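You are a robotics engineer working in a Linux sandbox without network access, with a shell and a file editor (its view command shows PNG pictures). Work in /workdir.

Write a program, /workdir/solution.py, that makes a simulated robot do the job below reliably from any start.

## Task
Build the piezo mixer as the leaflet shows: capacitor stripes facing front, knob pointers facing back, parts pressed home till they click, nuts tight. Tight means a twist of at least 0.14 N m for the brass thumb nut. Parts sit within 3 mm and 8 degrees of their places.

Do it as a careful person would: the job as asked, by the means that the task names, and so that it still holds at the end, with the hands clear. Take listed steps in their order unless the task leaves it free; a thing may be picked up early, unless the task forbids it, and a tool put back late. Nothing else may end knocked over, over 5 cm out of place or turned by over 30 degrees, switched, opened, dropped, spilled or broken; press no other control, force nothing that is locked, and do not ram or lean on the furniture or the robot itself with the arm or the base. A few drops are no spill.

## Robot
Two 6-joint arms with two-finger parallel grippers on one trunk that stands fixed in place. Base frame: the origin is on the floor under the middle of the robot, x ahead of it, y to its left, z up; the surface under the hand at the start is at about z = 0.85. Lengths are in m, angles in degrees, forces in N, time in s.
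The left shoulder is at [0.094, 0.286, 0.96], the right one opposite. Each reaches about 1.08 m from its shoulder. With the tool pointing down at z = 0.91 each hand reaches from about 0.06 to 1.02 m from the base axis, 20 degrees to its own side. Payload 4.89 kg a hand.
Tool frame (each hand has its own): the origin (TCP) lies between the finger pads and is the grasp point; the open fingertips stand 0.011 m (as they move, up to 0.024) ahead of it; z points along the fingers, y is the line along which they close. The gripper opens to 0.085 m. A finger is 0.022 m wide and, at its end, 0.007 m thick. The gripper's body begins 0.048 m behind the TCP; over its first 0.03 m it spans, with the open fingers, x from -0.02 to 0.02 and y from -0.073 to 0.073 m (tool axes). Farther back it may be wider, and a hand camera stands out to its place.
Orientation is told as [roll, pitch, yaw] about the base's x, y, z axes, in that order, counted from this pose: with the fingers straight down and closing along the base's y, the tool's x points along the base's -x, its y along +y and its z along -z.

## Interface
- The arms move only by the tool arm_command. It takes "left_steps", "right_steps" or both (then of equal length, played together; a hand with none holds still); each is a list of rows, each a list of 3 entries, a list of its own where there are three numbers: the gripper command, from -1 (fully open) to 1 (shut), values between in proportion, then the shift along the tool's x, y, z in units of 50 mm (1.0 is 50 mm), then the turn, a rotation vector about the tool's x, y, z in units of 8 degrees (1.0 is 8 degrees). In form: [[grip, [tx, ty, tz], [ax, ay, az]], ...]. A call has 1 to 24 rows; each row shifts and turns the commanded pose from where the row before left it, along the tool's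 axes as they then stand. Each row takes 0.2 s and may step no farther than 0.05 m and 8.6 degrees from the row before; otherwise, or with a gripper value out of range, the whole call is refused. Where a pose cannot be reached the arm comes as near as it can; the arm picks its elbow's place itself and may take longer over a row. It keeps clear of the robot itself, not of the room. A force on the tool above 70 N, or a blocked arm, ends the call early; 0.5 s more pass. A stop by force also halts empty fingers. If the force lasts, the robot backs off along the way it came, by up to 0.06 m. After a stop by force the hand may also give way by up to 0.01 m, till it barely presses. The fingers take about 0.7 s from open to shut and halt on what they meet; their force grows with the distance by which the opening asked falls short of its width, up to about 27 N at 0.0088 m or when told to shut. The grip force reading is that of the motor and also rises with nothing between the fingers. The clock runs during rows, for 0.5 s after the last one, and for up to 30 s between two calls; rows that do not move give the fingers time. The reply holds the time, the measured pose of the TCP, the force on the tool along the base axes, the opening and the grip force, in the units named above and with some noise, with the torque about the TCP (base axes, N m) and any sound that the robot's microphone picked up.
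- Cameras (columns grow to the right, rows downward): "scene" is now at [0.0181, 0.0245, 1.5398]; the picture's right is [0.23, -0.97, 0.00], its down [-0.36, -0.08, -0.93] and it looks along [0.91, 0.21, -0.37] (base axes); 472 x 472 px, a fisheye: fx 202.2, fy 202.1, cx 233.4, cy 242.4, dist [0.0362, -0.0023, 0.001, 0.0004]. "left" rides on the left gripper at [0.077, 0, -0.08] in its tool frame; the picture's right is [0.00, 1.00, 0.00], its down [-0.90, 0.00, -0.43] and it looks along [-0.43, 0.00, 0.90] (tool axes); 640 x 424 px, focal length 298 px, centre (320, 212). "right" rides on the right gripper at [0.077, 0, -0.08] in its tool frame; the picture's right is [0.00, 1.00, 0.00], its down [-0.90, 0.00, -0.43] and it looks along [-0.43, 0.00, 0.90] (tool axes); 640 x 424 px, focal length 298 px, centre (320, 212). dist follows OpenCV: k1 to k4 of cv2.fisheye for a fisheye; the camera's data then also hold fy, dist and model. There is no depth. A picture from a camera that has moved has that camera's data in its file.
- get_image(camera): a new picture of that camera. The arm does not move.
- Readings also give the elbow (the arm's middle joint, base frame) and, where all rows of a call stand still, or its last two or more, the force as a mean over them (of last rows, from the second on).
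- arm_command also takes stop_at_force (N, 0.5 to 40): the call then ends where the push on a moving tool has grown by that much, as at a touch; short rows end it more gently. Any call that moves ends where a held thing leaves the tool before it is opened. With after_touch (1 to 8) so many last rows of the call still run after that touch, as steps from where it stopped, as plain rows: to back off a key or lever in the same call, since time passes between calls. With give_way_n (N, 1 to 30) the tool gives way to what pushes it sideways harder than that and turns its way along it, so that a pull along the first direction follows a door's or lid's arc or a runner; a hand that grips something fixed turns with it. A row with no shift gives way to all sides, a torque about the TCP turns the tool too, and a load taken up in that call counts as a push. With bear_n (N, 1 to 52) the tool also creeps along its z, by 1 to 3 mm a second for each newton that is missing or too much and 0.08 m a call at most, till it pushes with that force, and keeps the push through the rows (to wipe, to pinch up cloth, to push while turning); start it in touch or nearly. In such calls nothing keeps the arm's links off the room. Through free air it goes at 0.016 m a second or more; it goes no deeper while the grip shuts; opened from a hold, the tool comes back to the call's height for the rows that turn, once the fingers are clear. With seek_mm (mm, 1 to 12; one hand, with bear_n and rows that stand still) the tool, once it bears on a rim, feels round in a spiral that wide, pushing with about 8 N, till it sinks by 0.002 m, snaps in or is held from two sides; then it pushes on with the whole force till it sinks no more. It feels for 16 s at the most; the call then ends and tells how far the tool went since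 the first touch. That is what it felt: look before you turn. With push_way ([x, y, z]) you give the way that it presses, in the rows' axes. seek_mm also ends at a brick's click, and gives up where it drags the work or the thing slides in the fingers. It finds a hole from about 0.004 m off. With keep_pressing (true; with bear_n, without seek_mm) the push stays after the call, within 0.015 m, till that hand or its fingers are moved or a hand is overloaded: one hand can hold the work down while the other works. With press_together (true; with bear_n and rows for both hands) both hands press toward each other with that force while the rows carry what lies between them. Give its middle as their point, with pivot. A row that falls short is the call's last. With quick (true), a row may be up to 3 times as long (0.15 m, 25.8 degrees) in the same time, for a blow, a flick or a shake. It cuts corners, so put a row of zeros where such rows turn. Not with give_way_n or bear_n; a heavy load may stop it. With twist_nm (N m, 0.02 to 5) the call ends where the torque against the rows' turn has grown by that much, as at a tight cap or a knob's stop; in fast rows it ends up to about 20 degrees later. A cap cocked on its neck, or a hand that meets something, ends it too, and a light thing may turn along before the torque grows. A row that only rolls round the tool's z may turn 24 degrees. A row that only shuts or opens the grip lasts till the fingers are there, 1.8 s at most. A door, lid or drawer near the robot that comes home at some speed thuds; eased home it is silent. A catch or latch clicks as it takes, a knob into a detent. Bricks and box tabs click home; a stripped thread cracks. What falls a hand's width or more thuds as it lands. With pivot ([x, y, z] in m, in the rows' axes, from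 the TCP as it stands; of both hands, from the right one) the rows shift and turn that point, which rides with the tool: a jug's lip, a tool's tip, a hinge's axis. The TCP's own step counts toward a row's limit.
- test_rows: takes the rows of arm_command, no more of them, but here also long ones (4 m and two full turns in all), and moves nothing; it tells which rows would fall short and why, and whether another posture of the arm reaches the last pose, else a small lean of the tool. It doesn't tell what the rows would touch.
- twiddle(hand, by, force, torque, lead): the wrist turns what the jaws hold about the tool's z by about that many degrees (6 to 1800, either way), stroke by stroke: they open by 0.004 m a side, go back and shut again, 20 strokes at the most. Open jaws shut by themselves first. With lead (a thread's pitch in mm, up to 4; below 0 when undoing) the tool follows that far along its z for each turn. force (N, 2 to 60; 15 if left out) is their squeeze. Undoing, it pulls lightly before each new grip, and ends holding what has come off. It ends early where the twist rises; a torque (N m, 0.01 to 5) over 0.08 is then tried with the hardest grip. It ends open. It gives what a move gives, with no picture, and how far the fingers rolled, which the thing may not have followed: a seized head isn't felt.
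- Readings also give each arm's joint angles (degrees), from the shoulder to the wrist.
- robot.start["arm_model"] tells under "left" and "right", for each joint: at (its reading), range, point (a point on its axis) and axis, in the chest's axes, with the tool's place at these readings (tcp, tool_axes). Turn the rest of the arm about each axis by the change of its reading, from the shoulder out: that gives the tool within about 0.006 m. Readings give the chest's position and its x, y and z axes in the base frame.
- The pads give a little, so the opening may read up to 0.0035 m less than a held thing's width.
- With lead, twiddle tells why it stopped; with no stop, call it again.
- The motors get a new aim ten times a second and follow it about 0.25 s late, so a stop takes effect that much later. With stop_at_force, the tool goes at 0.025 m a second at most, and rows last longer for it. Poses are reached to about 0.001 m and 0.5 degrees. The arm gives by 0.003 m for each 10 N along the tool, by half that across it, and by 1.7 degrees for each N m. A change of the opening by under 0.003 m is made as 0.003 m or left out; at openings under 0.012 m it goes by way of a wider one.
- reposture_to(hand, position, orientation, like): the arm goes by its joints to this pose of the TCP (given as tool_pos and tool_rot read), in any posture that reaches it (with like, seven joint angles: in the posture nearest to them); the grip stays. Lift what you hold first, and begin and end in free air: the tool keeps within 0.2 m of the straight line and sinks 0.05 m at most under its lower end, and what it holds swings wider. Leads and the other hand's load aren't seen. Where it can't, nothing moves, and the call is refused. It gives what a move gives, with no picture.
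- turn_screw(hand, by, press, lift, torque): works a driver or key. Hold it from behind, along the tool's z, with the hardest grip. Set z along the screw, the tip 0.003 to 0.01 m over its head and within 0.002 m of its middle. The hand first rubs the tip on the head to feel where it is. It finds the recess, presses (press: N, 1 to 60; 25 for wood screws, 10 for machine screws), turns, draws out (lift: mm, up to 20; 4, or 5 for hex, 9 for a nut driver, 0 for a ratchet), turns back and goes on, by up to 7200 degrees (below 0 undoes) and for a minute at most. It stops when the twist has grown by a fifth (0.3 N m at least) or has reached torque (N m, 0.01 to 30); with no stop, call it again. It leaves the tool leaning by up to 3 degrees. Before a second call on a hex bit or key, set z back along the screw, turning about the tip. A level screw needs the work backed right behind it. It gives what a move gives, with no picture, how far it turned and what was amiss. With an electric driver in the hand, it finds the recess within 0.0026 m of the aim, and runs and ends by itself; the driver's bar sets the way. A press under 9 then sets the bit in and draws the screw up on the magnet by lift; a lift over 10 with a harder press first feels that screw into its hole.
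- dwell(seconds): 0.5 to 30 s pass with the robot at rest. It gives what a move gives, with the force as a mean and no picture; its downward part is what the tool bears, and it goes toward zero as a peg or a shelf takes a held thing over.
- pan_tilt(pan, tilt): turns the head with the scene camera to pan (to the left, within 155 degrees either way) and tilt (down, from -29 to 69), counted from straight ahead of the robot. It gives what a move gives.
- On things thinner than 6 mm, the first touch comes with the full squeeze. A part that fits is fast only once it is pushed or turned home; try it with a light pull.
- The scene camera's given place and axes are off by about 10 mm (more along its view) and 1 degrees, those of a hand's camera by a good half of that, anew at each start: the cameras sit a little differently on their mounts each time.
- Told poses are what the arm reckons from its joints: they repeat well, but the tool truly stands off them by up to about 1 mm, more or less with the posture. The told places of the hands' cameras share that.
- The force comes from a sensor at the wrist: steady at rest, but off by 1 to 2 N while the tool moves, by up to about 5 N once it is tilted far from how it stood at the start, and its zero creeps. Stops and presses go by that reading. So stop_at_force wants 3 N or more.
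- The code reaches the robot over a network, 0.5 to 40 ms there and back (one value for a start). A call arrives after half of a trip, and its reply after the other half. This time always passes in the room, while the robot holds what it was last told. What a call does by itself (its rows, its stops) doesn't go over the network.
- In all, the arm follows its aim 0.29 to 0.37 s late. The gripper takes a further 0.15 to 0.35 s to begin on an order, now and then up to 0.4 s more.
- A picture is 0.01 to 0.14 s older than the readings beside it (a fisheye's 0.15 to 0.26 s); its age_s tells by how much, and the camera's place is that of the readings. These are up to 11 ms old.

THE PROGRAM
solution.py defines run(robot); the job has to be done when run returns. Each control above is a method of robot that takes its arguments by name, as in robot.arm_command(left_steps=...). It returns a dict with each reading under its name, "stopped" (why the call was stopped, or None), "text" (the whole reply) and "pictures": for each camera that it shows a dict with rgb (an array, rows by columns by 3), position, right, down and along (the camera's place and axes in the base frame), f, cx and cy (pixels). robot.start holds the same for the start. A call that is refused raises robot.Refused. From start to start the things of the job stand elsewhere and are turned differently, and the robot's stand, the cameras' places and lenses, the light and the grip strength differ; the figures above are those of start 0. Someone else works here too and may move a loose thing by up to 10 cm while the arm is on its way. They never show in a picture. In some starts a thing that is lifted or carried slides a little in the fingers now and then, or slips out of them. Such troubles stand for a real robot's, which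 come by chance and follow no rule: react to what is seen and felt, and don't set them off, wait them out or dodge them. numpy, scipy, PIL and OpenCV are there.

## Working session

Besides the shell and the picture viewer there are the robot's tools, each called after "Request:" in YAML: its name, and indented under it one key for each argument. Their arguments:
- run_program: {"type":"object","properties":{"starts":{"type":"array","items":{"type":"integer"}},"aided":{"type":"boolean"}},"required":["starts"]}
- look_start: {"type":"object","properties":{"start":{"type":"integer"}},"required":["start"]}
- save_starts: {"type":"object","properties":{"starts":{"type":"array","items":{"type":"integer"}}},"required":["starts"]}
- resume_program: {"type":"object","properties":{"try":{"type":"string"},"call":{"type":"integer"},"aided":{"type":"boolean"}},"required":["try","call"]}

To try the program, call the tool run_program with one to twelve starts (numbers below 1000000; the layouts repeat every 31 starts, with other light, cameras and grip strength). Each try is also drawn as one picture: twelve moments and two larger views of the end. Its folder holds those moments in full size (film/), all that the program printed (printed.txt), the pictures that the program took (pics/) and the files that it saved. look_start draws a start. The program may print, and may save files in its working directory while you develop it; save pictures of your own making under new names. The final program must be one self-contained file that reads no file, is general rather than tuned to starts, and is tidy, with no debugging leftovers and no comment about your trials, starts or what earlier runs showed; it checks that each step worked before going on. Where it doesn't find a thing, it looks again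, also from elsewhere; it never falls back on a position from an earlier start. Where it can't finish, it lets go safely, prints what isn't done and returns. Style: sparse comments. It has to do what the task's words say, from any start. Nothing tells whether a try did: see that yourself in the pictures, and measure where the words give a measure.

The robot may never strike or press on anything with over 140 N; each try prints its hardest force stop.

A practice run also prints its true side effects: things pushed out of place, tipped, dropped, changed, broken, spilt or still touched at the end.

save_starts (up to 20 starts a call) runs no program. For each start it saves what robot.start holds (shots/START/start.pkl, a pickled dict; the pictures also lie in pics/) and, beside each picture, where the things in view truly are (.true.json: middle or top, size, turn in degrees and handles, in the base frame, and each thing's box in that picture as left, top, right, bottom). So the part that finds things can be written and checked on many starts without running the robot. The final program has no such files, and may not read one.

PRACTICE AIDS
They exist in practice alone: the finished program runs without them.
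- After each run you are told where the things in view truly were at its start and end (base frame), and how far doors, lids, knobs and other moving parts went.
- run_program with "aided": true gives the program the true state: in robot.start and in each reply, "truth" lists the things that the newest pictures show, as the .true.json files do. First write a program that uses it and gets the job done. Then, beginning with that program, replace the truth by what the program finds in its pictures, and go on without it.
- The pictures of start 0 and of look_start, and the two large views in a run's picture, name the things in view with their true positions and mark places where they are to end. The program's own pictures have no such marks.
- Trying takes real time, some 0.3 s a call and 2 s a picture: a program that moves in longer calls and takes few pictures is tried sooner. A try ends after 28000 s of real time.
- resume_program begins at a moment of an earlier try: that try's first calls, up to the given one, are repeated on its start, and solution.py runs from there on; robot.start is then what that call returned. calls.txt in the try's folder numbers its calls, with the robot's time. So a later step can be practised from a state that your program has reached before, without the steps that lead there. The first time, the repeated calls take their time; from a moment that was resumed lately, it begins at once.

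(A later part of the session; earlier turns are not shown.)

```bash
cd /workdir && cat src/30_fit.py src/15_colour.py; cat bm.py bms.py
```

```text
RANDOM = np.random.default_rng(0)


def twist_pose(twist):
    return pose(twist[:3], cv2.Rodrigues(np.array(twist[3:], float))[0])


def pose_twist(T):
    return np.r_[T[:3, 3], np.radians(rotvec(T[:3, :3]))]


def adjoint(T):
    R = T[:3, :3]
    return np.block([[R, np.cross(T[:3, 3], R.T).T], [np.zeros((3, 3)), R]])


def spread(mm, degrees):
    """The information matrix of a pose that is known to so many mm and degrees."""
    return np.diag(1 / np.r_[np.ones(3) * mm * MM, np.radians(np.ones(3) * degrees)] ** 2)


class View:
    """A picture of a hand camera."""

    def __init__(self, picture, tool, mount, tint=None):
        self.tool, self.mount = tool, mount
        self.f, self.centre = picture["f"], np.array([picture["cx"], picture["cy"]]) - 0.5
        self.rgb = np.asarray(picture["rgb"], np.float32)
        self.size = np.array(self.rgb.shape[1::-1])
        self.tint = mat_tint(self.rgb) if tint is None else tint
        self.code = colour_codes(self.rgb, self.tint)
        self.hands, self.known = [], []
        u, v = np.meshgrid(*((np.arange(0.5, n, 2) - c) / self.f for n, c in zip(self.size, self.centre)))
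        self.rays = np.float32(np.dstack([u, v, 1 + 0 * u]))

    @property
    def camera(self):
        return self.tool @ self.mount

    def pixels(self, local):
        return local[..., :2] / np.maximum(local[..., 2:], 0.01) * self.f + self.centre

    def project(self, points):
        return self.pixels(apply(inv(self.camera), points))

    def inside(self, px, margin=2):
        return ((px > margin) & (px < self.size - 1 - margin)).all(-1)

    def expect(self, known):
        """Draws known things into the view: they hide what lies behind them, and explain their own colours."""
        self.known = self.hands + known
        nearness = np.maximum(self.rays @ np.float32(self.camera[2, :3] / (TABLE - self.camera[2, 3])), 0.5)
        paint = np.full(nearness.shape, PAINT["mat"], np.uint8)
        for shape, T in self.known:
            into = inv(self.camera) @ T
            normals = shape.all_planes[..., :3] @ into[:3, :3].T
            offsets = shape.all_planes[..., 3] + normals @ into[:3, 3]
            for solid, corners, n, d in zip(shape.solids, shape.all_corners, normals, offsets):
                local = apply(into, corners)
                px = self.pixels(local) / 2 if local[:, 2].min() > 0 else np.array([(0, 0), self.size])
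                (u0, v0), (u1, v1) = np.clip([px.min(0), px.max(0) + 2], 0, self.size // 2).astype(int)
                if u1 > u0 and v1 > v0 and local[:, 2].max() > 0 and (d < 0).any():
                    window = np.s_[v0:v1, u0:u1]
                    crossing = np.tensordot(np.float32(n / (d + 1e-12)[:, None]), self.rays[window], (1, 2))
                    entry = crossing[d < 0].min(0)
                    front = (entry > crossing[d >= 0].max(0)) & (entry > nearness[window])
                    nearness[window][front], paint[window][front] = entry[front], PAINT[solid.paint]
        self.depth, self.paint = (cv2.resize(a, self.size, interpolation=cv2.INTER_NEAREST)
                                  for a in (1 / nearness, paint))
        ground = GROUND[self.paint, self.code]
        self.ground = np.where(cv2.dilate(self.paint, disc(2)) > 0, cv2.dilate(ground, disc(2)), ground)

    def evidence(self, shape, poses):
        """For each pose: the log odds of the shape's colours, summed over its pixels, and how many of these show."""
        poses = np.float32(poses).reshape(-1, 4, 4)
        skin, to_camera = np.float32(shape.skin), np.float32(inv(self.camera)) @ poses
        turn = to_camera[:, :3, :3].transpose(0, 2, 1)
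        local = skin[:, :3] @ turn + to_camera[:, None, :3, 3]
        depth = np.maximum(local[..., 2], 0.01)
        area = np.maximum(-np.einsum("npk,npk->np", skin[:, 3:6] @ turn, local), 0) * skin[:, 6] * self.f**2 / depth**3
        u, v = ((local[..., k] / depth * self.f + (self.centre[k] + 0.5)).astype(np.int32) for k in (0, 1))
        shown = (u >= 0) & (u < self.size[0]) & (v >= 0) & (v < self.size[1])
        pixel = (v * self.size[0] + u) * shown
        area *= shown & (depth < self.depth.take(pixel) + 6 * MM)
        odds = LIKELIHOOD.take(shape.paints * LIKELIHOOD.shape[1] + self.code.take(pixel)) - self.ground.take(pixel)
        return (np.clip(odds, -2, 2) * area).sum(1), area.sum(1)

    def creases(self):
        """For eight directions: how near each pixel is to an edge that runs that way, from 0 to 1."""
        smooth = cv2.GaussianBlur(self.rgb, (0, 0), 0.6)
        du, dv = (cv2.Sobel(smooth, -1, *d) / (30 + 0.17 * smooth.sum(2, keepdims=True)) for d in ((1, 0), (0, 1)))
        straight, skew = dot(dv, dv) - dot(du, du), -2 * dot(du, dv)
        energies = (np.maximum(straight * math.cos(a) + skew * math.sin(a), 0) for a in np.arange(8) * np.pi / 4)
        return np.float32([cv2.GaussianBlur(cv2.dilate(e / (e + 1), disc(1)), (0, 0), 1) for e in energies])

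    def outline(self, shape, poses):
        """For each pose: how many of the shape's edge samples lie near edges of the picture, and how many show."""
        rows, to_camera = np.float32(shape.edges), np.float32(inv(self.camera) @ poses)
        local, along, first, second = (rows[:, k:k + 3] @ to_camera[:, :3, :3].transpose(0, 2, 1) for k in (0, 3, 6, 9))
        local += to_camera[:, None, :3, 3]
        depth = np.maximum(local[..., 2], 0.01)
        first, second = (-np.einsum("npk,npk->np", normal, local) / depth for normal in (first, second))
        u, v = ((local[..., k] / depth * self.f + (self.centre[k] + 0.5)).astype(np.int32) for k in (0, 1))
        shown = np.where(rows[:, 12] > 0, first * second < 0, np.maximum(first, second) > 0.12)
        shown &= (u >= 0) & (u < self.size[0]) & (v >= 0) & (v < self.size[1])
        pixel = (v * self.size[0] + u) * shown
        shown &= depth < self.depth.take(pixel) + 6 * MM
        du, dv = (along[..., k] * depth - local[..., k] * along[..., 2] for k in (0, 1))
        way = np.rint(np.arctan2(dv, du) * (8 / np.pi)).astype(np.int32) % 8
        return (self.creases.take(way * self.size.prod() + pixel) * shown).sum(1), shown.sum(1)

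    def edge_samples(self, shape, T):
        """Indices of the shape's edge samples that this view shows."""
        to_camera = inv(self.camera) @ T
        eye = inv(to_camera)[:3, 3]
        rows = shape.edges
        ray = unit(eye - rows[:, :3])
        first, second = dot(ray, rows[:, 6:9]), dot(ray, rows[:, 9:12])
        shown = np.where(rows[:, 12] > 0, first * second < 0, np.maximum(first, second) > 0.12)
        local = apply(to_camera, rows[:, :3])
        index = np.flatnonzero(shown & self.inside(self.pixels(local), 4) & (local[:, 2] > 0.03))
        for other, at in [(shape, T), *self.known]:
            into = inv(at) @ T
            index = index[~other.hides(apply(into, rows[index, :3]), apply(into, eye))]
        return index

    def profiles(self, shape, T, index, reach):
        """Across edge samples: steps in pixels, the edge strength at each, and the steps that a twist makes."""
        to_camera = inv(self.camera) @ T
        rows = shape.edges[index]
        local = apply(to_camera, rows[:, :3])
        px = self.pixels(local)
        along = unit(self.pixels(local + 1e-4 * rows[:, 3:6] @ to_camera[:3, :3].T) - px)
        normal = along[:, ::-1] * (1, -1)
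        steps = np.arange(-2 * math.ceil(reach + 1.5), 2 * math.ceil(reach + 1.5) + 1) / 2
        across = px[:, None] + steps[:, None] * normal[:, None]
        colour = sum(cv2.remap(self.rgb, np.float32(across + s * along[:, None]), None, cv2.INTER_LINEAR)
                     for s in (-1, 0, 1))
        ahead, behind = colour[:, 4:] + colour[:, 3:-1], colour[:, 1:-3] + colour[:, :-4]
        strength = np.linalg.norm(ahead - behind, axis=2) / (30 + 0.014 * (ahead + behind).sum(2))
        slope = np.c_[normal, -dot(normal, local[:, :2]) / local[:, 2]] * self.f / local[:, 2:]
        return steps[3:-3], strength, np.c_[slope, np.cross(local, slope)] @ adjoint(to_camera)

    def equations(self, shape, T, index, reach):
        """Normal equations for a twist of the shape, and how many of its edge samples lie on edges of the picture."""
        if len(index) < 8:
            return np.zeros((6, 6)), np.zeros(6), 0.0
        steps, strength, slopes = self.profiles(shape, T, index, 2 * reach)
        merit = ridges(strength) * np.exp(-0.5 * (steps / reach) ** 2)
        best = merit.argmax(1)
        before, peak, after = (strength[np.arange(len(best)), best + k] for k in range(3))
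        offset = steps[best] + 0.25 * np.clip((before - after) / (before - 2 * peak + after - 1e-6), -1, 1)
        weight = (merit.max(1) > 0) * peak**2 / (peak**2 + 1)
        found = weight @ np.exp(-0.5 * (offset / 0.8) ** 2)
        weight *= min(1, 60 / len(index)) / (1 + (offset / (0.6 * reach)) ** 2) ** 2
        return slopes.T * weight @ slopes, slopes.T @ (weight * offset), found


def ridges(strength):
    before, peak, after = strength[:, :-2], strength[:, 1:-1], strength[:, 2:]
    return ((peak >= before) & (peak > after)) * peak / (peak + 1.8)


def fit_edges(views, shape, T, prior, reaches=(3, 2, 1.2, 0.8), anchor=None):
    """Refines a pose; prior tells how well the anchor (T itself if none) is known, in the shape's axes."""
    anchor = T if anchor is None else anchor
    for reach in reaches:
        samples = [view.edge_samples(shape, T) for view in views]
        for _ in range(3):
            terms = [view.equations(shape, T, index, reach) for view, index in zip(views, samples)]
            H, g, found = map(sum, zip(*terms))
            T = T @ twist_pose(np.linalg.solve(H + prior, g - prior @ pose_twist(inv(anchor) @ T)))
    return T, found / max(1, sum(map(len, samples)))


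def leaps(views, shape, T, prior, count=4):
    """A few poses about T, within what prior allows, that lay many of the shape's edges on those of the pictures."""
    root, tables, slopes = np.linalg.cholesky(np.linalg.inv(prior)), [], []
    for view in views:
        index = view.edge_samples(shape, T)
        if len(index) >= 8:
            _, strength, slope = view.profiles(shape, T, index[::1 + len(index) // 400], 30)
            tables.append(cv2.GaussianBlur(ridges(strength), (11, 1), 2) * 5)
            slopes.append(slope @ root)
    if not tables:
        return [T]
    table, slope = np.concatenate(tables), np.float32(np.concatenate(slopes))
    middle = table.shape[1] // 2

    def merit(draws):
        columns = np.clip(2 * np.float32(draws) @ slope.T + (middle + 0.5), 0, 2 * middle).astype(np.int32)
        return table.take(columns + table.shape[1] * np.arange(len(table))).mean(-1) - 0.006 * dot(draws, draws)

    draws = RANDOM.standard_normal((4000, 6)) * 1.2
    draws = draws[np.argsort(-merit(draws))[:40]]
    for scale in (0.3, 0.15, 0.08):
        family = draws[:, None] + scale * np.r_[np.zeros((1, 6)), RANDOM.standard_normal((30, 6))]
        draws = family[np.arange(len(draws)), merit(family).argmax(1)]
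    chosen = []
    for draw in draws[np.argsort(-merit(draws))]:
        if all(np.std(slope @ (draw - other)) > 1 for other in chosen):
            chosen.append(draw)
    return [T @ twist_pose(root @ draw) for draw in chosen[:count]]


def rough_mount(view, tips):
    """The camera's place on the hand that lays the fingertips' edges on those in its picture."""
    index = view.edge_samples(tips, view.tool)[::2]
    local = apply(inv(LENS), tips.edges[index, :3])
    along = unit(view.pixels(local + 1e-4 * tips.edges[index, 3:6] @ LENS[:3, :3]) - view.pixels(local))
    grey = cv2.GaussianBlur(np.log(view.rgb.mean(2) + 20), (0, 0), 1.0)
    gradient = np.dstack([cv2.Sobel(grey, -1, 1, 0), cv2.Sobel(grey, -1, 0, 1)]) / 8
    gradient /= np.linalg.norm(gradient, axis=2, keepdims=True) + 0.03
    best = np.zeros(3)
    for reach, step in ((15, 1.0), (1, 0.25)):
        axis = np.arange(-reach, reach + step, step) * MM
        shifts = best + np.stack(np.meshgrid(axis, axis, axis), -1).reshape(-1, 3)
        px = view.pixels(local - shifts[:, None]).astype(np.float32)
        found = cv2.remap(gradient, px, None, cv2.INTER_LINEAR)
        best = shifts[np.abs(dot(found, along[:, ::-1] * (1, -1))).mean(1).argmax()]
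    return LENS @ pose(best)


# Colours relative to the mat's: redness, blueness and log brightness, then the lower triangle of their spread.
PAINTS = {
    "mat": (-0.001, 0.001, 0.005, 0.015, 0, 0.013, 0.002, 0.004, 0.132),
    "pad": (0.136, 0.002, -0.569, 0.023, -0.002, 0.017, 0.219, 0.114, 0.422),
    "paper": (0.159, -0.007, 0.686, 0.013, -0.002, 0.013, 0, 0.003, 0.155),
    "black": (0.095, -0.01, -0.617, 0.071, 0.002, 0.035, 0.217, 0.017, 0.356),
    "board": (-0.145, -0.14, -0.489, 0.099, 0.03, 0.024, 0.108, -0.02, 0.256),
    "red": (0.535, -0.017, 0.037, 0.068, -0.003, 0.014, 0.004, 0.004, 0.157),
    "yellow": (0.271, -0.22, 0.427, 0.028, -0.029, 0.026, 0.027, 0.016, 0.161),
    "green": (-0.154, -0.185, -0.172, 0.047, 0.024, 0.023, 0.064, -0.022, 0.154),
    "blue": (-0.036, 0.214, -0.041, 0.031, -0.019, 0.029, 0.067, 0.026, 0.154),
    "white": (0.16, -0.018, 0.58, 0.024, 0.001, 0.022, 0.085, 0.062, 0.3),
    "steel": (0.083, -0.014, -0.089, 0.064, 0.004, 0.024, 0.303, 0.047, 0.271),
    "brass": (0.25, -0.156, -0.026, 0.064, -0.015, 0.03, 0.16, 0.076, 0.195),
    "teal": (-0.118, -0.002, -0.46, 0.072, 0.003, 0.029, 0.161, 0.244, 0.394),
    "purple": (0.214, 0.102, -0.056, 0.049, 0.025, 0.064, -0.108, -0.168, 0.223),
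    "pin": (0.12, -0.015, 0.35, 0.05, 0, 0.02, 0.15, 0, 0.3),
    "lid": (0.15, -0.025, 0.1, 0.035, 0.01, 0.025, 0.1, 0, 0.25),
    "orange": (0.417, -0.128, 0.285, 0.043, -0.02, 0.015, 0.049, -0.005, 0.151),
    "grey": (0.159, -0.007, 0.686, 0.013, -0.002, 0.013, 0, 0.003, 0.155),
    "cream": (0.196, -0.065, 0.805, 0.015, -0.004, 0.014, 0.005, 0.005, 0.16),
    "contacts": (0.151, -0.112, -0.17, 0.06, -0.02, 0.024, 0.089, 0.001, 0.194),
    "pink": (0.31, 0.031, 0.476, 0.016, 0, 0.012, -0.024, -0.012, 0.184),
}
PAINT = {name: index for index, name in enumerate(PAINTS)}
GLOSSY = ("red", "yellow", "green", "blue", "orange", "contacts")
BIN_LOW, BIN_STEP, BINS = np.float32([-0.7, -0.7, -2.4]), np.float32([0.0175, 0.0175, 0.15]), (96, 80, 28)


def likelihoods():
    """Log likelihoods of colour codes: for each paint, and for a pixel that probably shows that paint."""
    centres = BIN_LOW + BIN_STEP * (np.indices(BINS, np.float32).reshape(3, -1).T + 0.5)
    rows = []
    for name, numbers in PAINTS.items():
        root = np.zeros((3, 3))
        root[np.tril_indices(3)] = numbers[3:]
        lit, shaded = ((((centres - mean) @ np.linalg.inv(root).T) ** 2).sum(1)
                       for mean in (numbers[:3], np.multiply(numbers[:3], (1, 1.15, 1)) - 0.65 * EZ))
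        density = (1 + lit / 4) ** -3.5 + 0.15 * (name in GLOSSY) * (1 + shaded / 7) ** -3.5
        rows.append(0.075 / root.diagonal().prod() * density)
    rows = np.float32(rows)
    rows[PAINT["lid"]] += 0.4 * rows[PAINT["mat"]]  # The lid is a mirror.
    other = 0.1 * rows.mean(0) + 0.02
    return np.log(rows + 0.5 * other), np.log(0.8 * rows + other)


LIKELIHOOD, GROUND = likelihoods()


def disc(radius):
    return cv2.getStructuringElement(cv2.MORPH_ELLIPSE, (2 * radius + 1, 2 * radius + 1))


def mat_tint(rgb):
    """The mat's colour, with green as 1, in a picture that shows much of it."""
    rgb = rgb[rgb[..., 1] > 35] + 1
    ratio = rgb / rgb[:, 1:2]
    ratio = ratio[(np.abs(np.log(ratio) - (-0.5, 0, 0)) < 0.27).all(1)]
    return np.median(ratio, 0) if len(ratio) > 1000 else np.float32([0.6, 1, 1])


def colour_features(rgb, tint):
    """Each pixel's colour relative to that of the mat around it."""
    rgb = cv2.GaussianBlur(rgb, (0, 0), 0.6) / np.float32(tint)
    total = rgb.sum(2) + 25
    chroma, level = (rgb[..., ::2] - rgb[..., 1:2]) / total[..., None], np.log(total)
    mat = cv2.erode(np.float32(np.abs(chroma).max(2) < 0.04), disc(2))
    small = cv2.resize(np.dstack([mat * level, mat]), None, fx=0.125, fy=0.125, interpolation=cv2.INTER_AREA)
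    near = cv2.GaussianBlur(small, (0, 0), 4) + 0.05 * cv2.GaussianBlur(small, (0, 0), 16)
    near += 0.01 * small.mean((0, 1)) + np.float32([1e-4 * level.mean(), 1e-4])
    return np.dstack([chroma, level - cv2.resize(near[..., 0] / near[..., 1], level.shape[::-1])])


def colour_codes(rgb, tint):
    bins = ((colour_features(rgb, tint) - BIN_LOW) / BIN_STEP).astype(np.int32)
    return np.ravel_multi_index(np.moveaxis(bins, 2, 0), BINS, mode="clip").astype(np.int32)
"benchmark of odd poses: bm.py TAG part nparts [filter]"
from rec import *
import collections
def solid(t):
    s=Solid([(0,0)],0,1,t[3]);s.outline,s.low,s.high,s.paint,s.seen,s.at,s.flat=t;return s
_F={};_RACK=Form(rack_solids(),'pink',7);from rec import _K
def setup(c):
    key=(c['run'],len(c['mixer']))
    if key not in _F:
        _F.clear();so=[solid(t) for t in c['mixer']];_F[key]=Form(so,'grey' if any(s.paint=='grey' for s in so) else 'board',9)
    things=[]
    for name,T,level,last in c['things']:
        t=Thing(name,_F[key] if name=='chassis' else _RACK if name=='rack' else _K[name].form);t.pose,t.level,t.last_seen=T,level,(pose(last) if last is not None and np.ndim(last)==1 else last);things.append(t)
    b=Bench(things);b.front,b.foot,b.right,b.wall=c['edges'];b.furniture=[(Shape([solid(t) for t in c['furniture']],2000,2000),pose(TABLE*EZ))]
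    b.backdrop=[(Shape([box(700,204,1400,400,0,600,"white")],2000,2000),pose((0,b.wall,TABLE)))]
    V=[]
    for d in c['views']:
        v=View(dict(d,rgb=cv2.imdecode(d['rgb'],1)),d['tool'],d['mount'],d['tint']);v.n=d['n'];v.hands=[(Shape([solid(t) for t in so],50,50),T) for so,T in d['hands']];V.append(v)
    return b,V
def cases(name='find',most=3):
    for f in sorted(glob.glob('/workdir/tmp/cases/*.pkl')):
        seen=collections.Counter()
        for c in pickle.load(open(f,'rb')):
            if c['name']!=name: continue
            x=c['hits'][0][1];key=(x['name'],*np.round(np.array(x['centre'])/.004),x['tilt']//10);seen[key]+=1
            if seen[key]<=(8 if '023' in f else most): yield c
def error(t,x):
    if t.pose is None: return None
    tilt=np.degrees(np.arccos(np.clip(t.pose[2,2],-1,1)));d=abs(tilt-x['tilt'])
    if t.name=='nut': d=min(d,abs(180-tilt-x['tilt']))
    return round(float(np.linalg.norm(t.middle-x['centre'])/MM),1),round(float(d))
def get(run,n): return next(c for c in pickle.load(open(f'/workdir/tmp/cases/{run}.pkl','rb')) if c['n']==n and c['name']=='find')
if __name__=='__main__':
    tag,part,parts=sys.argv[1],int(sys.argv[2]),int(sys.argv[3]);R=[];runs={}
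    for c in cases():
        if runs.setdefault(c['run'],len(runs))%parts!=part: continue
        if sys.argv[4:] and not any(w in c['run']+' '+c['hits'][0][1]['name'] for w in sys.argv[4:]): continue
        b,V=setup(c);lost=[t for t in b.things if t.pose is None];t0=time.process_time();b.find(V);dt=time.process_time()-t0
        for i,x in c['hits']:
            E=[error(t,x) for t in lost if t.name==b.things[i].name and t.pose is not None]
            on=b.things[0].pose is not None and (np.abs(apply(inv(b.things[0].pose),np.array(x['centre']))[:2])<(.135,.08)).all()
            R.append((c['run'],c['n'],len(V),b.things[i].name,x['tilt'],bool(on),min(E,default=None),round(dt,1)))
    pickle.dump(R,open(f'/workdir/tmp/bm_{tag}_{part}.pkl','wb'))
"bms.py tagA tagB [v]"
import pickle,glob,sys,collections
def load(t): return {(r[0],r[1],r[3],r[4]):r for f in glob.glob(f'/workdir/tmp/bm_{t}_*.pkl') for r in pickle.load(open(f,'rb'))}
def grade(e): return 'none' if e is None else 'good' if e[0]<4 and e[1]<15 else 'near' if e[0]<12 else 'far'
tags=[a for a in sys.argv[1:] if a not in('v','all')];D=[load(t) for t in tags];keys=sorted(set.intersection(*map(set,D)))
for t,d in zip(tags,D):
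    for on in (True,False): print(t,'board' if on else 'else',sorted(collections.Counter(grade(d[k][6]) for k in keys if d[k][5]==on).items()),end=' ')
    print('cpu',round(sum(d[k][7] for k in keys)))
if 'v' in sys.argv or 'all' in sys.argv:
    for k in keys:
        g=[grade(d[k][6]) for d in D]
        if (len(set(g))>1 or len(D)==1 or 'all' in sys.argv) and set(g)!={'good'}: print(*D[0][k][:6],*[d[k][6] for d in D])
```

```bash
cd /workdir && cat src/80_job.py
```

```text
CRUISE = TABLE + 0.095
WRIST_SWEEP = 166


class Job:
    def __init__(self, robot):
        self.robot, self.steps = robot, leaflet_steps()
        self.arms = self.left, self.right = Arm(robot, "left"), Arm(robot, "right")
        self.mixer = Thing("chassis", Form(chassis_solids(), "board", 9))
        parts = [Thing(kind.name, kind.form) for kind, _ in self.steps]
        self.bench = Bench([self.mixer, Thing("rack", Form(rack_solids(), "pink", 7)), *parts])
        self.kinds = {kind.form: kind for kind, _ in self.steps}
        self.target = self.entered = None

    def survey(self):
        for arm in self.arms:
            arm.calibrate()
        views = [self.left.view(self.robot.start["pictures"]["left"])]
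        wall = mat_edges(views)[3]
        for arm, y in ((self.right, wall - 0.63), (self.left, wall - 0.27)):
            for x, lean in ((0.36, 0), (0.72, 15), (0.58, 0)):
                arm.move(pose((x, y, TABLE + 0.28), rot(EY, -lean) @ DOWN), 0.045)
                views.append(arm.look())
            if arm is self.right:
                arm.move(self.parking(arm), 0.045)
        self.bench.measure(views)
        self.bench.find(views)

    def parking(self, arm):
        if arm is self.right:
            return pose((0.35, -0.38, TABLE + 0.23), DOWN)
        return pose((0.4, min(0.38, self.bench.wall - 0.22), TABLE + 0.5), DOWN)

    def use(self, arm):
        """Takes the other arm out of the way."""
        other = self.right if arm is self.left else self.left
        if gap_between(other.tool, self.parking(other))[0] > 0.02:
            self.travel(other, self.parking(other))

    def aloft(self, arm, tool):
        """The pose straight above a tool pose at which hand and load clear everything, as far as the arm reaches."""
        points = np.concatenate([*hand_points(20, 20), *([arm.load_points()] if arm.load else [])])
        lifts = np.linspace(0, max(0, CRUISE - apply(tool, points)[:, 2].min()), 12)
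        tools = shifted(np.tile(tool, (12, 1, 1)), lifts[:, None] * EZ)
        return tools[max(1, np.cumprod(joints_for(arm.side, tools)[1]).sum()) - 1]

    def rise(self, arm, **options):
        top = self.aloft(arm, arm.tool)
        if gap_between(top, arm.tool)[0] > 5 * MM and not arm.move(top, **options):
            raise Trouble("the hand was held back")

    def travel(self, arm, goal):
        self.rise(arm)
        relief = self.bench.relief(*(a.load for a in self.arms))
        way = relief.transit(arm.side, arm.joints, joints_for(arm.side, goal)[0][0], arm.opening, arm.load_points())
        if way is None and all(gap_between(end, self.parking(arm))[0] > 0.02 for end in (arm.tool, goal)):
            self.travel(arm, self.parking(arm))
            return self.travel(arm, goal)
        if way is None:
            raise Trouble("there is no free way for the arm")
        arrived = arm.follow(way)
        distance, angle = gap_between(arm.tool, goal)
        if not arrived or distance > 0.01 or angle > 3:
            raise Trouble("the arm didn't get to its goal")

    def view_of(self, point, distance, way=-EZ, unlike=None):
        """A picture of a point from about a distance, nearly along way, from another side than the view unlike."""
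        turns = [rot(EZ, yaw) @ rot(EY, lean) @ DOWN for yaw in range(0, 360, 20) for lean in (35, 20, 5, -10, -25)]
        aims = {(0, -0.2, 1): 0, (0, -0.3, 1.4): 3, (-0.45, -0.3, 1.1): 4, (0.45, -0.3, 1.1): 4}
        tools = np.array([pose(point - turn @ apply(LENS, distance * np.array(aim)), turn)
                          for aim in aims for turn in turns])
        relief, sight = self.bench.relief(*(arm.load for arm in self.arms)), unit(point - (tools @ LENS)[:, :3, 3])
        new = sight @ unit(point - unlike.camera[:3, 3]) < 0.75 if unlike else True
        options = []
        for arm in self.arms:
            q, cost = posture(arm.side, tools, 0)
            cost += np.abs(q - arm.joints).max(1) / 60 + (arm is self.right) - 10 * sight @ way
            cost += np.repeat(list(aims.values()), len(turns))
            usable = new & relief.arm_clear(arm.side, q) & (relief.headroom(tools, 0.085, arm.load_points()) > 0.025)
            options += [(c, arm, tool) for c, tool in zip(np.where(usable, cost, np.inf), tools)]
        cost, arm, tool = min(options, key=lambda option: option[0])
        if not np.isfinite(cost):
            return None
        self.use(arm)
        self.rise(arm)
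        if not arm.load:
            arm.set_opening(0.085)
        self.travel(arm, tool)
        return arm.look()

    def search(self, thing):
        """Looks for a thing where it was last seen, then all over the mat."""
        bench = self.bench
        points = [] if thing.last_seen is None else [np.r_[thing.last_seen[:2, 3], TABLE]] * 2
        points += [np.array([x, y, TABLE]) for x in np.linspace(bench.front + 0.12, bench.foot - 0.08, 3)
                   for y in np.linspace(bench.wall - 0.13, bench.right + 0.13, 3)]
        view = None
        for point in points:
            if thing.pose is None and (view := self.view_of(point, 0.3, unlike=view) or self.view_of(point, 0.3)):
                bench.review(view)
                bench.find([view])
        if thing.pose is None:
            raise Trouble(f"the {thing.name} can't be found")

    def inspect(self, thing):
        """Looks closely at a thing and its neighbours from two sides, at the ends of one that lies."""
        point, views = thing.middle, []
        for end in (1, -1):
            way = unit(end * thing.pose[:3, 2] * (1, 1, 0) - EZ)
            views += filter(None, [self.view_of(point, 0.17, way, views[0] if views else None)])
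        near = {t: t.pose for t in self.bench.things
                if t.pose is not None and not t.form.large and np.linalg.norm(t.middle - point) < 0.06}
        if views:
            for other in near:
                other.lose()
            self.bench.find(views)
        for other, old in near.items():
            if other.pose is None and other is not thing:
                other.pose = old
            other.inspected = other.pose is not None

    def planner(self, thing, kind, seat):
        return Planner(self.arms, self.bench, kind, thing, [self.mixer.pose @ seat @ turn for turn in kind.turns])

    def plan(self, kind, seat):
        """A part of a kind, its next carries, and whether they end in the seat."""
        bench = self.bench
        things = [t for t in bench.things if t.form is kind.form and t.pose is not None]
        in_the_way = [t for t in things if self.mixer.form.shape.depth(apply(inv(self.mixer.pose), t.middle)) < 0.02]
        things = in_the_way or things
        planners = {thing: self.planner(thing, kind, seat) for thing in things}
        thing, route = min(((t, planners[t].finish(t.pose)) for t in things), key=lambda option: price(option[1]))
        for limit in (3.5, price(route) - 1) if price(route) > 4.5 else ():
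            for other in things:
                if carry := planners[other].stop_over(limit):
                    return other, [carry], False
        if route:
            return thing, route, True
        neighbours = [t for t in bench.things if t.pose is not None and not t.form.large and t not in things
                      and any(np.linalg.norm(t.middle - thing.middle) < 0.06 for thing in things)]
        for other in things + neighbours:
            if carry := self.planner(other, self.kinds[other.form], seat).fetch():
                return other, [carry], False
        self.target = things[0] if things else None
        raise Trouble(f"there is no way to take the {kind.name}")

    def pick(self, thing, carry):
        """Takes a thing from the table; false if it doesn't lie as planned."""
        arm, planned, opening = carry.arm, thing.pose, carry.width + 2 * FINGER_GAP
        self.use(arm)
        self.rise(arm)
        arm.set_opening(opening)
        self.travel(arm, self.aloft(arm, planned @ carry.grasp))
        for back, mm, degrees in ((0.035, 3, 8), (0.01, 1.5, 3)):
            view = arm.look()
            self.bench.review(view, thing)
            if not self.bench.track(thing, [view], mm, degrees):
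                self.bench.find([view])
                return False
            tool = thing.pose @ carry.grasp
            distance, angle = gap_between(tool, planned @ carry.grasp)
            room = self.bench.relief(thing).room_for(tool[None], opening, carry.width, 1)[0]
            if distance > 0.01 or angle > 12 or not room:
                return False
            way_in = unit(EZ - tool[2, 1] * tool[:3, 1])
            if not arm.move(shifted(tool, back * way_in), stop_at_force=8):
                raise Trouble("the hand met something on its way down")
        if not arm.move(tool, 3 * MM, stop_at_force=6) and gap_between(arm.tool, tool)[0] > 2.5 * MM:
            raise Trouble(f"the fingers didn't get round the {thing.name}")
        arm.grasp(thing, carry)
        thing.home = thing.pose
        if not carry.loose:
            self.track_load(arm)
        self.rise(arm)
        return True

    def track_load(self, arm):
        view = arm.look()
        if not self.bench.track_held(arm.load, view):
            raise Trouble(f"the {arm.load.name} sits askew in the fingers")
        arm.held = inv(arm.tool) @ arm.load.pose
        return view

    def put_down(self, arm, end, loose):
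        """Lowers the load till it touches the table, lets go and sees how it lies."""
        thing = arm.load
        self.travel(arm, self.aloft(arm, end @ inv(arm.held)))
        if not loose:
            self.track_load(arm)
        tool = end @ inv(arm.held)
        if arm.move(shifted(tool, 0.012 * EZ), stop_at_force=6):
            arm.move(shifted(tool, -0.012 * EZ), 2 * MM, stop_at_force=4)
        arm.release(FINGER_GAP)
        arm.follow([], rest=5)
        self.rise(arm)
        thing.lose()
        self.bench.find([arm.look()])
        self.search(thing)

    def hand_over(self, kind, seat, give, take):
        """Passes the load to the other hand; gives that hand's carry."""
        giver, taker, thing = give.arm, take.arm, give.arm.load
        self.travel(giver, give.end @ inv(giver.held))
        self.track_load(giver)
        taker.set_opening(take.width + 0.014)
        self.travel(taker, thing.pose @ take.grasp @ pose(-0.06 * EZ))
        planner, views = self.planner(thing, kind, seat), []
        for back in (0.06, 0.025):
            views.append(taker.look())
            for view in views:
                view.hands[1:] = [(finger_shape(round(giver.opening / MM)), thing.pose @ inv(giver.held))]
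            self.bench.show(views, thing)
            play = np.array([2.5, 2.5, 0.5, 0.5, 0.5, 0.5, 4 * thing.form.spin]) / len(views)
            T, found = refit(views, thing.form, thing.pose, play, views[-1].camera[:3, :3], any_spin=True)
            dbg("  offered", DIFF(thing.pose, T), f"f{found:.2f} l{likeness(views, thing.form, T)[0]:.2f}", ERR(thing, T))
            grasp = inv(T) @ shifted(giver.tool, T[:3, 3] - apply(giver.tool, giver.held[:3, 3]))
            take = planner.take_over(taker, T, grasp, give.width)
            if not take or found < 0.48:
                raise Trouble(f"the {thing.name} can't be taken over as it is held")
            thing.pose, giver.held = T, inv(grasp)
            for distance in (back, back - 0.025):
                if not taker.move(T @ take.grasp @ pose(-distance * EZ), stop_at_force=6):
                    raise Trouble(f"the second hand didn't get round the {thing.name}")
        taker.grasp(thing, take)
        giver.release(7 * MM)
        giver.move(giver.tool @ pose(-0.06 * EZ), stop_at_force=8)
        thing.pose = taker.tool @ taker.held
        self.track_load(taker)
        self.use(taker)
        return take

    def line_up(self, arm, kind, seat):
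        """Brings the load to just above its seat, steering by the pictures; false if the mixer isn't there."""
        thing = arm.load
        aside = pose(-0.035 * EX * thing.form.large)
        self.travel(arm, self.aloft(arm, self.mixer.pose @ seat @ inv(arm.held) @ aside))
        for height, play in ((2 * MM, 3),) if thing.form.large else ((7 * MM, 3), (2 * MM, 1)):
            view = self.track_load(arm)
            if not self.bench.track(self.mixer, [view], play, play / 2):
                self.bench.find([view])
                return False
            seen, _ = refit([view], self.mixer.form, self.mixer.pose, np.array([0.7, 0.7, 1, 0.3, 0.3, 0.3, 0]))
            tool = pose((seen @ seat)[:3, 3], (self.mixer.pose @ seat)[:3, :3]) @ inv(arm.held)
            above = shifted(tool, (kind.rim + height) * EZ)
            if not joints_for(arm.side, [tool, above])[1].all():
                raise Trouble(f"the seat of the {thing.name} is out of reach")
            if gap_between(above, shifted(arm.tool, (above[2, 3] - arm.tool[2, 3]) * EZ))[0] > 3 * MM:
                arm.move(shifted(above, (arm.tool[2, 3] - above[2, 3]) * EZ), stop_at_force=6)
            if not arm.move(above, stop_at_force=6) and arm.tool[2, 3] > above[2, 3] + 0.012:
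                raise Trouble(f"the {thing.name} met something above its seat")
        if not arm.stopped:
            arm.settle(above)
        return True

    def offset(self, thing, seat):
        """How far a part is beside and above its seat, and by how many degrees it leans."""
        T = inv(self.mixer.pose @ seat) @ thing.pose
        return np.linalg.norm(T[:2, 3]), T[2, 3], math.degrees(math.acos(np.clip(T[2, 2], -1, 1)))

    def insert(self, arm, kind, seat):
        for attempt, twist in enumerate((0, 0, 5, -5)):
            self.search(self.mixer)
            turned = seat @ pose(R=rot(EZ, twist * (kind.name == "capacitor")))
            if self.line_up(arm, kind, turned) and self.push(arm, kind, seat, attempt):
                return
        raise Trouble(f"the {kind.name} didn't find its seat")

    def push(self, arm, kind, seat, attempt):
        """Presses a lined-up part in, feeling for the hole if it stops on the rim; false if it didn't go in."""
        thing, arm.clicked = arm.load, False
        force = min(kind.force, (0.82 + 0.06 * attempt) * arm.squeeze)
        arm.move(shifted(arm.tool, -(kind.rim + 4 * MM) * EZ), 2 * MM, stop_at_force=5)
        dbg("  touched", DIFF(self.mixer.pose @ seat, thing.pose), ERR(thing))
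        if kind.name == "panel":
            for _ in range(2):
                if self.offset(thing, seat)[1] > 2.5 * MM:
                    arm.press(force, seek_mm=3)
            return self.offset(thing, seat)[1] < 2.5 * MM
        if self.offset(thing, seat)[1] > kind.rim - 2 * MM or attempt:
            arm.seek(12 if kind.name == "capacitor" else force, 2 + attempt, undo_drift=kind.name != "nut")
        if not arm.clicked:
            arm.press(force, rest=10)
        dbg("  pressed", arm.clicked, DIFF(self.mixer.pose @ seat, thing.pose), ERR(thing))
        if kind.name == "nut":
            return self.start_thread(arm, seat)
        if arm.clicked:
            return True
        seen = self.bench.track_held(thing, arm.look())
        beside, above, lean = self.offset(thing, seat)
        return seen and beside < 3 * MM and lean < 8 and above < kind.rim - 2.5 * MM or arm.tug()

    def start_thread(self, arm, seat):
        """Turns a nut onto its stud as far as the wrist goes; true if it has caught."""
        if self.offset(arm.load, seat)[1] < 2.8 * MM:
            arm.held = arm.held @ NUT_OVER
            raise Trouble("the nut slides over the thread, so it is upside down")
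        arm.press(4, rest=2)
        arm.swivel(arm.load.pose[:3, 3], -WRIST_SWEEP - SIDE[arm.side] * arm.joints[5], 8, bear_n=4, twist_nm=0.1)
        return arm.tug()

    def tighten(self, arm, thing, seat):
        """Runs a nut down in long strokes, then twists it tight."""
        grip = np.r_[thing.pose[:2, 3], (self.mixer.pose @ seat)[2, 3] + 4.1 * MM + finger_reach(arm.width)]
        for _ in range(12):
            if not arm.move(pose(grip, rot(EZ, rotvec(arm.tool[:3, :3] @ DOWN)[2]) @ DOWN), stop_at_force=12):
                raise Trouble("the fingers didn't get round the nut")
            arm.roll(-WRIST_SWEEP + SIDE[arm.side] * arm.joints[5])
            arm.jaws(0)
            if abs(arm.opening - arm.width) > 3 * MM:
                raise Trouble("the fingers didn't close on the nut as expected")
            free = arm.roll(2 * WRIST_SWEEP, twist_nm=0.1)
            dbg("  stroke", free, arm.joints[5], ERR(thing, self.mixer.pose @ seat))
            if not free:
                arm.read(self.robot.twiddle(hand=arm.side, by=90, torque=0.2))
                arm.set_opening(arm.opening)
                if "torque" in arm.stopped:
                    arm.clicked = True
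                    return
            arm.release()
        raise Trouble("the nut didn't come tight")

    def tap(self, arm, thing, seat):
        """Pushes a part home with the shut fingertips; false if it stays up."""
        turn, top = arm.tool[:3, :3], apply(self.mixer.pose @ seat, thing.form.shape.outer[:, 2].max() * EZ)
        corner = np.array([-6 * MM * np.clip(20 * turn[2, 0], -1, 1), 0, finger_reach(0) - 5 * MM])
        tool = pose(top + 5 * MM * EZ - turn @ corner, turn)
        arm.jaws(0)
        for force in (36, 40):
            arm.move(shifted(tool, 0.012 * EZ), stop_at_force=6)
            arm.move(shifted(tool, -0.012 * EZ), 1.5 * MM, stop_at_force=force)
            dbg("  tapped", arm.clicked, (arm.tool[2, 3] - tool[2, 3]) / MM)
            arm.clicked |= abs(arm.tool[2, 3] - tool[2, 3]) < 1.2 * MM
            if arm.clicked:
                break
        return arm.clicked

    def aim(self, arm, thing, seat, tool):
        """Grips a seated knob again and turns its pointer to the back."""
        turn = rotvec((self.mixer.pose @ seat @ inv(thing.pose))[:3, :3])[2]
        arm.set_opening(arm.width + 2 * RELEASE_GAP)
        if arm.move(shifted(tool, 0.02 * EZ), stop_at_force=8) and arm.move(tool, 3 * MM, stop_at_force=6):
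            arm.jaws(0)
            arm.swivel(thing.pose[:3, 3], turn, 2, twist_nm=0.25)
            arm.release()

    def sits(self, arm, thing, seat):
        """Lifts the hand off a part and sees how it sits in its seat; false if it isn't there."""
        form = thing.form
        if self.aloft(arm, arm.tool)[2, 3] > arm.tool[2, 3] + 0.02:
            arm.move(shifted(arm.tool, 0.025 * EZ), stop_at_force=8)
        arm.set_opening(0.085)
        self.rise(arm)
        view = arm.look()
        thing.pose, thing.level = self.mixer.pose @ seat, True
        if not form.large and not self.bench.track(self.mixer, [view], 3, 1.5):
            self.search(self.mixer)
        self.bench.show([view], thing)
        play = np.array([1, 1, 2, 0, 0, 0.5 * form.yaw, 5 * form.spin])
        thing.pose, found = refit([view], form, self.mixer.pose @ seat, play, any_spin=True)
        dbg("  seated", thing.name, DIFF(self.mixer.pose @ seat, thing.pose), f"f{found:.2f} l{likeness([view], form, thing.pose)[0]:.2f}", ERR(thing))
        _, above, lean = self.offset(thing, seat)
        return quality([view], form, thing.pose, found) > 0.35 and above < self.kinds[form].rim - 1.5 * MM and lean < 20

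    def secure(self, kind, again):
        """Drives home and checks the part that was let go in its seat, which from then on is part of the mixer."""
        arm, thing, seat, tool = self.entered
        if again:
            self.use(arm)
            self.travel(arm, self.aloft(arm, tool))
        there = not again and (arm.clicked or kind.name in ("nut", "panel")) or self.sits(arm, thing, seat)
        if there and kind.name == "nut":
            arm.set_opening(arm.width + 2 * RELEASE_GAP)
            self.tighten(arm, thing, seat)
        elif there and kind.name != "panel" and (again or not arm.clicked):
            there = self.tap(arm, thing, seat)
        if not (there and self.sits(arm, thing, seat) or arm.clicked):
            self.entered = None
            thing.lose()
            raise Trouble(f"the {thing.name} isn't in its seat")
        if self.offset(thing, seat)[1] > 2.5 * MM and not again:
            raise Trouble(f"the {thing.name} stands too high")
        for _ in range(3 * kind.name.endswith("knob")):
            if gap_between(self.mixer.pose @ seat, thing.pose)[1] > 3.5:
                self.aim(arm, thing, seat, tool)
                self.sits(arm, thing, seat)
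        self.entered = None
        self.bench.things.remove(thing)
        solids = self.mixer.form.shape.solids + [solid.moved(seat) for solid in thing.form.shape.solids]
        self.mixer.form = Form(solids, "grey" if any(s.paint == "grey" for s in solids) else "board", 9)

    def advance(self, kind, seat):
        """Takes a part one leg of its way; true once it has been let go in its seat."""
        bench, parts = self.bench, [t for t in self.bench.things if t.form is kind.form]
        self.search(self.mixer)
        for thing in parts:
            if thing.last_seen is not None or all(t.pose is None for t in parts):
                self.search(thing)
        for thing in parts:
            if thing.pose is not None and not thing.form.large and not thing.inspected and any(
                    t.pose is not None and t.askew and np.linalg.norm(t.middle - thing.middle) < 0.05
                    for t in bench.things):
                self.inspect(thing)
        if all(t.pose is None for t in parts):
            return False
        thing, route, final = self.plan(kind, seat)
        self.target, arm = thing, route[-1].arm
        dbg("plan", thing.name, final, [(c.arm.side, round(c.cost, 1), np.r_[c.grasp[:3, 3] / MM, c.grasp[:3, 2] * 10]) for c in route])
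        if not self.pick(thing, route[0]):
            return False
        if not final:
            self.put_down(arm, route[0].end, route[0].loose)
            return False
        carry = self.hand_over(kind, seat, *route) if len(route) == 2 else route[0]
        seat = min((seat @ turn for turn in kind.turns), key=lambda s: self.seat_cost(arm, kind, s, carry.end))
        self.insert(arm, kind, seat)
        arm.release()
        self.entered = arm, thing, seat, arm.tool
        return True

    def seat_cost(self, arm, kind, seat, planned):
        if kind.name != "nut":
            return gap_between(self.mixer.pose @ seat, planned)[1]
        q, fine = joints_for(arm.side, self.mixer.pose @ seat @ inv(arm.held))
        return -SIDE[arm.side] * q[0, 5] if fine[0] and abs(q[0, 5]) < WRIST_SWEEP else np.inf

    def recover(self):
        """Lets go safely of whatever a hand holds, and takes both hands up."""
        for arm in self.arms:
            if arm.dropped:
                arm.load.lose()
                arm.load = None
        for arm in sorted(self.arms, key=lambda arm: arm.load is not None):
            thing = arm.load
            if not thing:
                if arm.grip > 0.99 and arm.opening > 5 * MM:
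                    arm.jaws(arm.opening + 2 * RELEASE_GAP)
                arm.move(arm.tool @ pose(-0.02 * EZ), stop_at_force=10)
                self.rise(arm, stop_at_force=15)
                continue
            self.use(arm)
            self.rise(arm, stop_at_force=12)
            spot = self.bench.free_spots(self.bench.relief(thing))[0]
            end = thing.form.rested(shifted(thing.pose, spot - thing.middle)[None])[0]
            self.put_down(arm, thing.home if thing.form.large else end, True)
        thing = self.target
        if not self.entered and thing in self.bench.things and thing.pose is not None and not thing.form.large:
            self.inspect(thing)

    def let_go(self):
        """Sets down whatever a hand still holds, right where it is, and lifts both hands clear."""
        for arm in self.arms:
            if arm.load:
                arm.load = None
                arm.move(shifted(arm.tool, (TABLE - arm.tool[2, 3]) * EZ), 5 * MM, stop_at_force=4)
            if arm.grip > 0.99:
                arm.jaws(arm.opening + 2 * FINGER_GAP)
            arm.move(self.aloft(arm, arm.tool), stop_at_force=15)

    def fit(self, kind, seat):
        troubles = []
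        for _ in range(28):
            try:
                if troubles and troubles[-1]:
                    self.recover()
                again = bool(self.entered)
                if again or self.advance(kind, seat):
                    return self.secure(kind, again)
                troubles.append(None)
            except (Trouble, self.robot.Refused) as trouble:
                dbg("TROUBLE", trouble)
                troubles.append(trouble)
                if sum(map(bool, troubles)) > 8:
                    raise Trouble(trouble) from trouble
        raise Trouble(f"the {kind.name} didn't get into its seat")


def run(robot):
    job, done = Job(robot), 0
    try:
        job.survey()
        for kind, seat in job.steps:
            dbg("=====", kind.name, CHECKPOINT(job, done))
            job.fit(kind, seat)
            done += 1
        for arm in job.arms:
            job.use(arm)
    except (Trouble, robot.Refused) as trouble:
        print(f"Stopped: {trouble}. Not done:", ", ".join(kind.name for kind, _ in job.steps[done:]))
        job.let_go()
```

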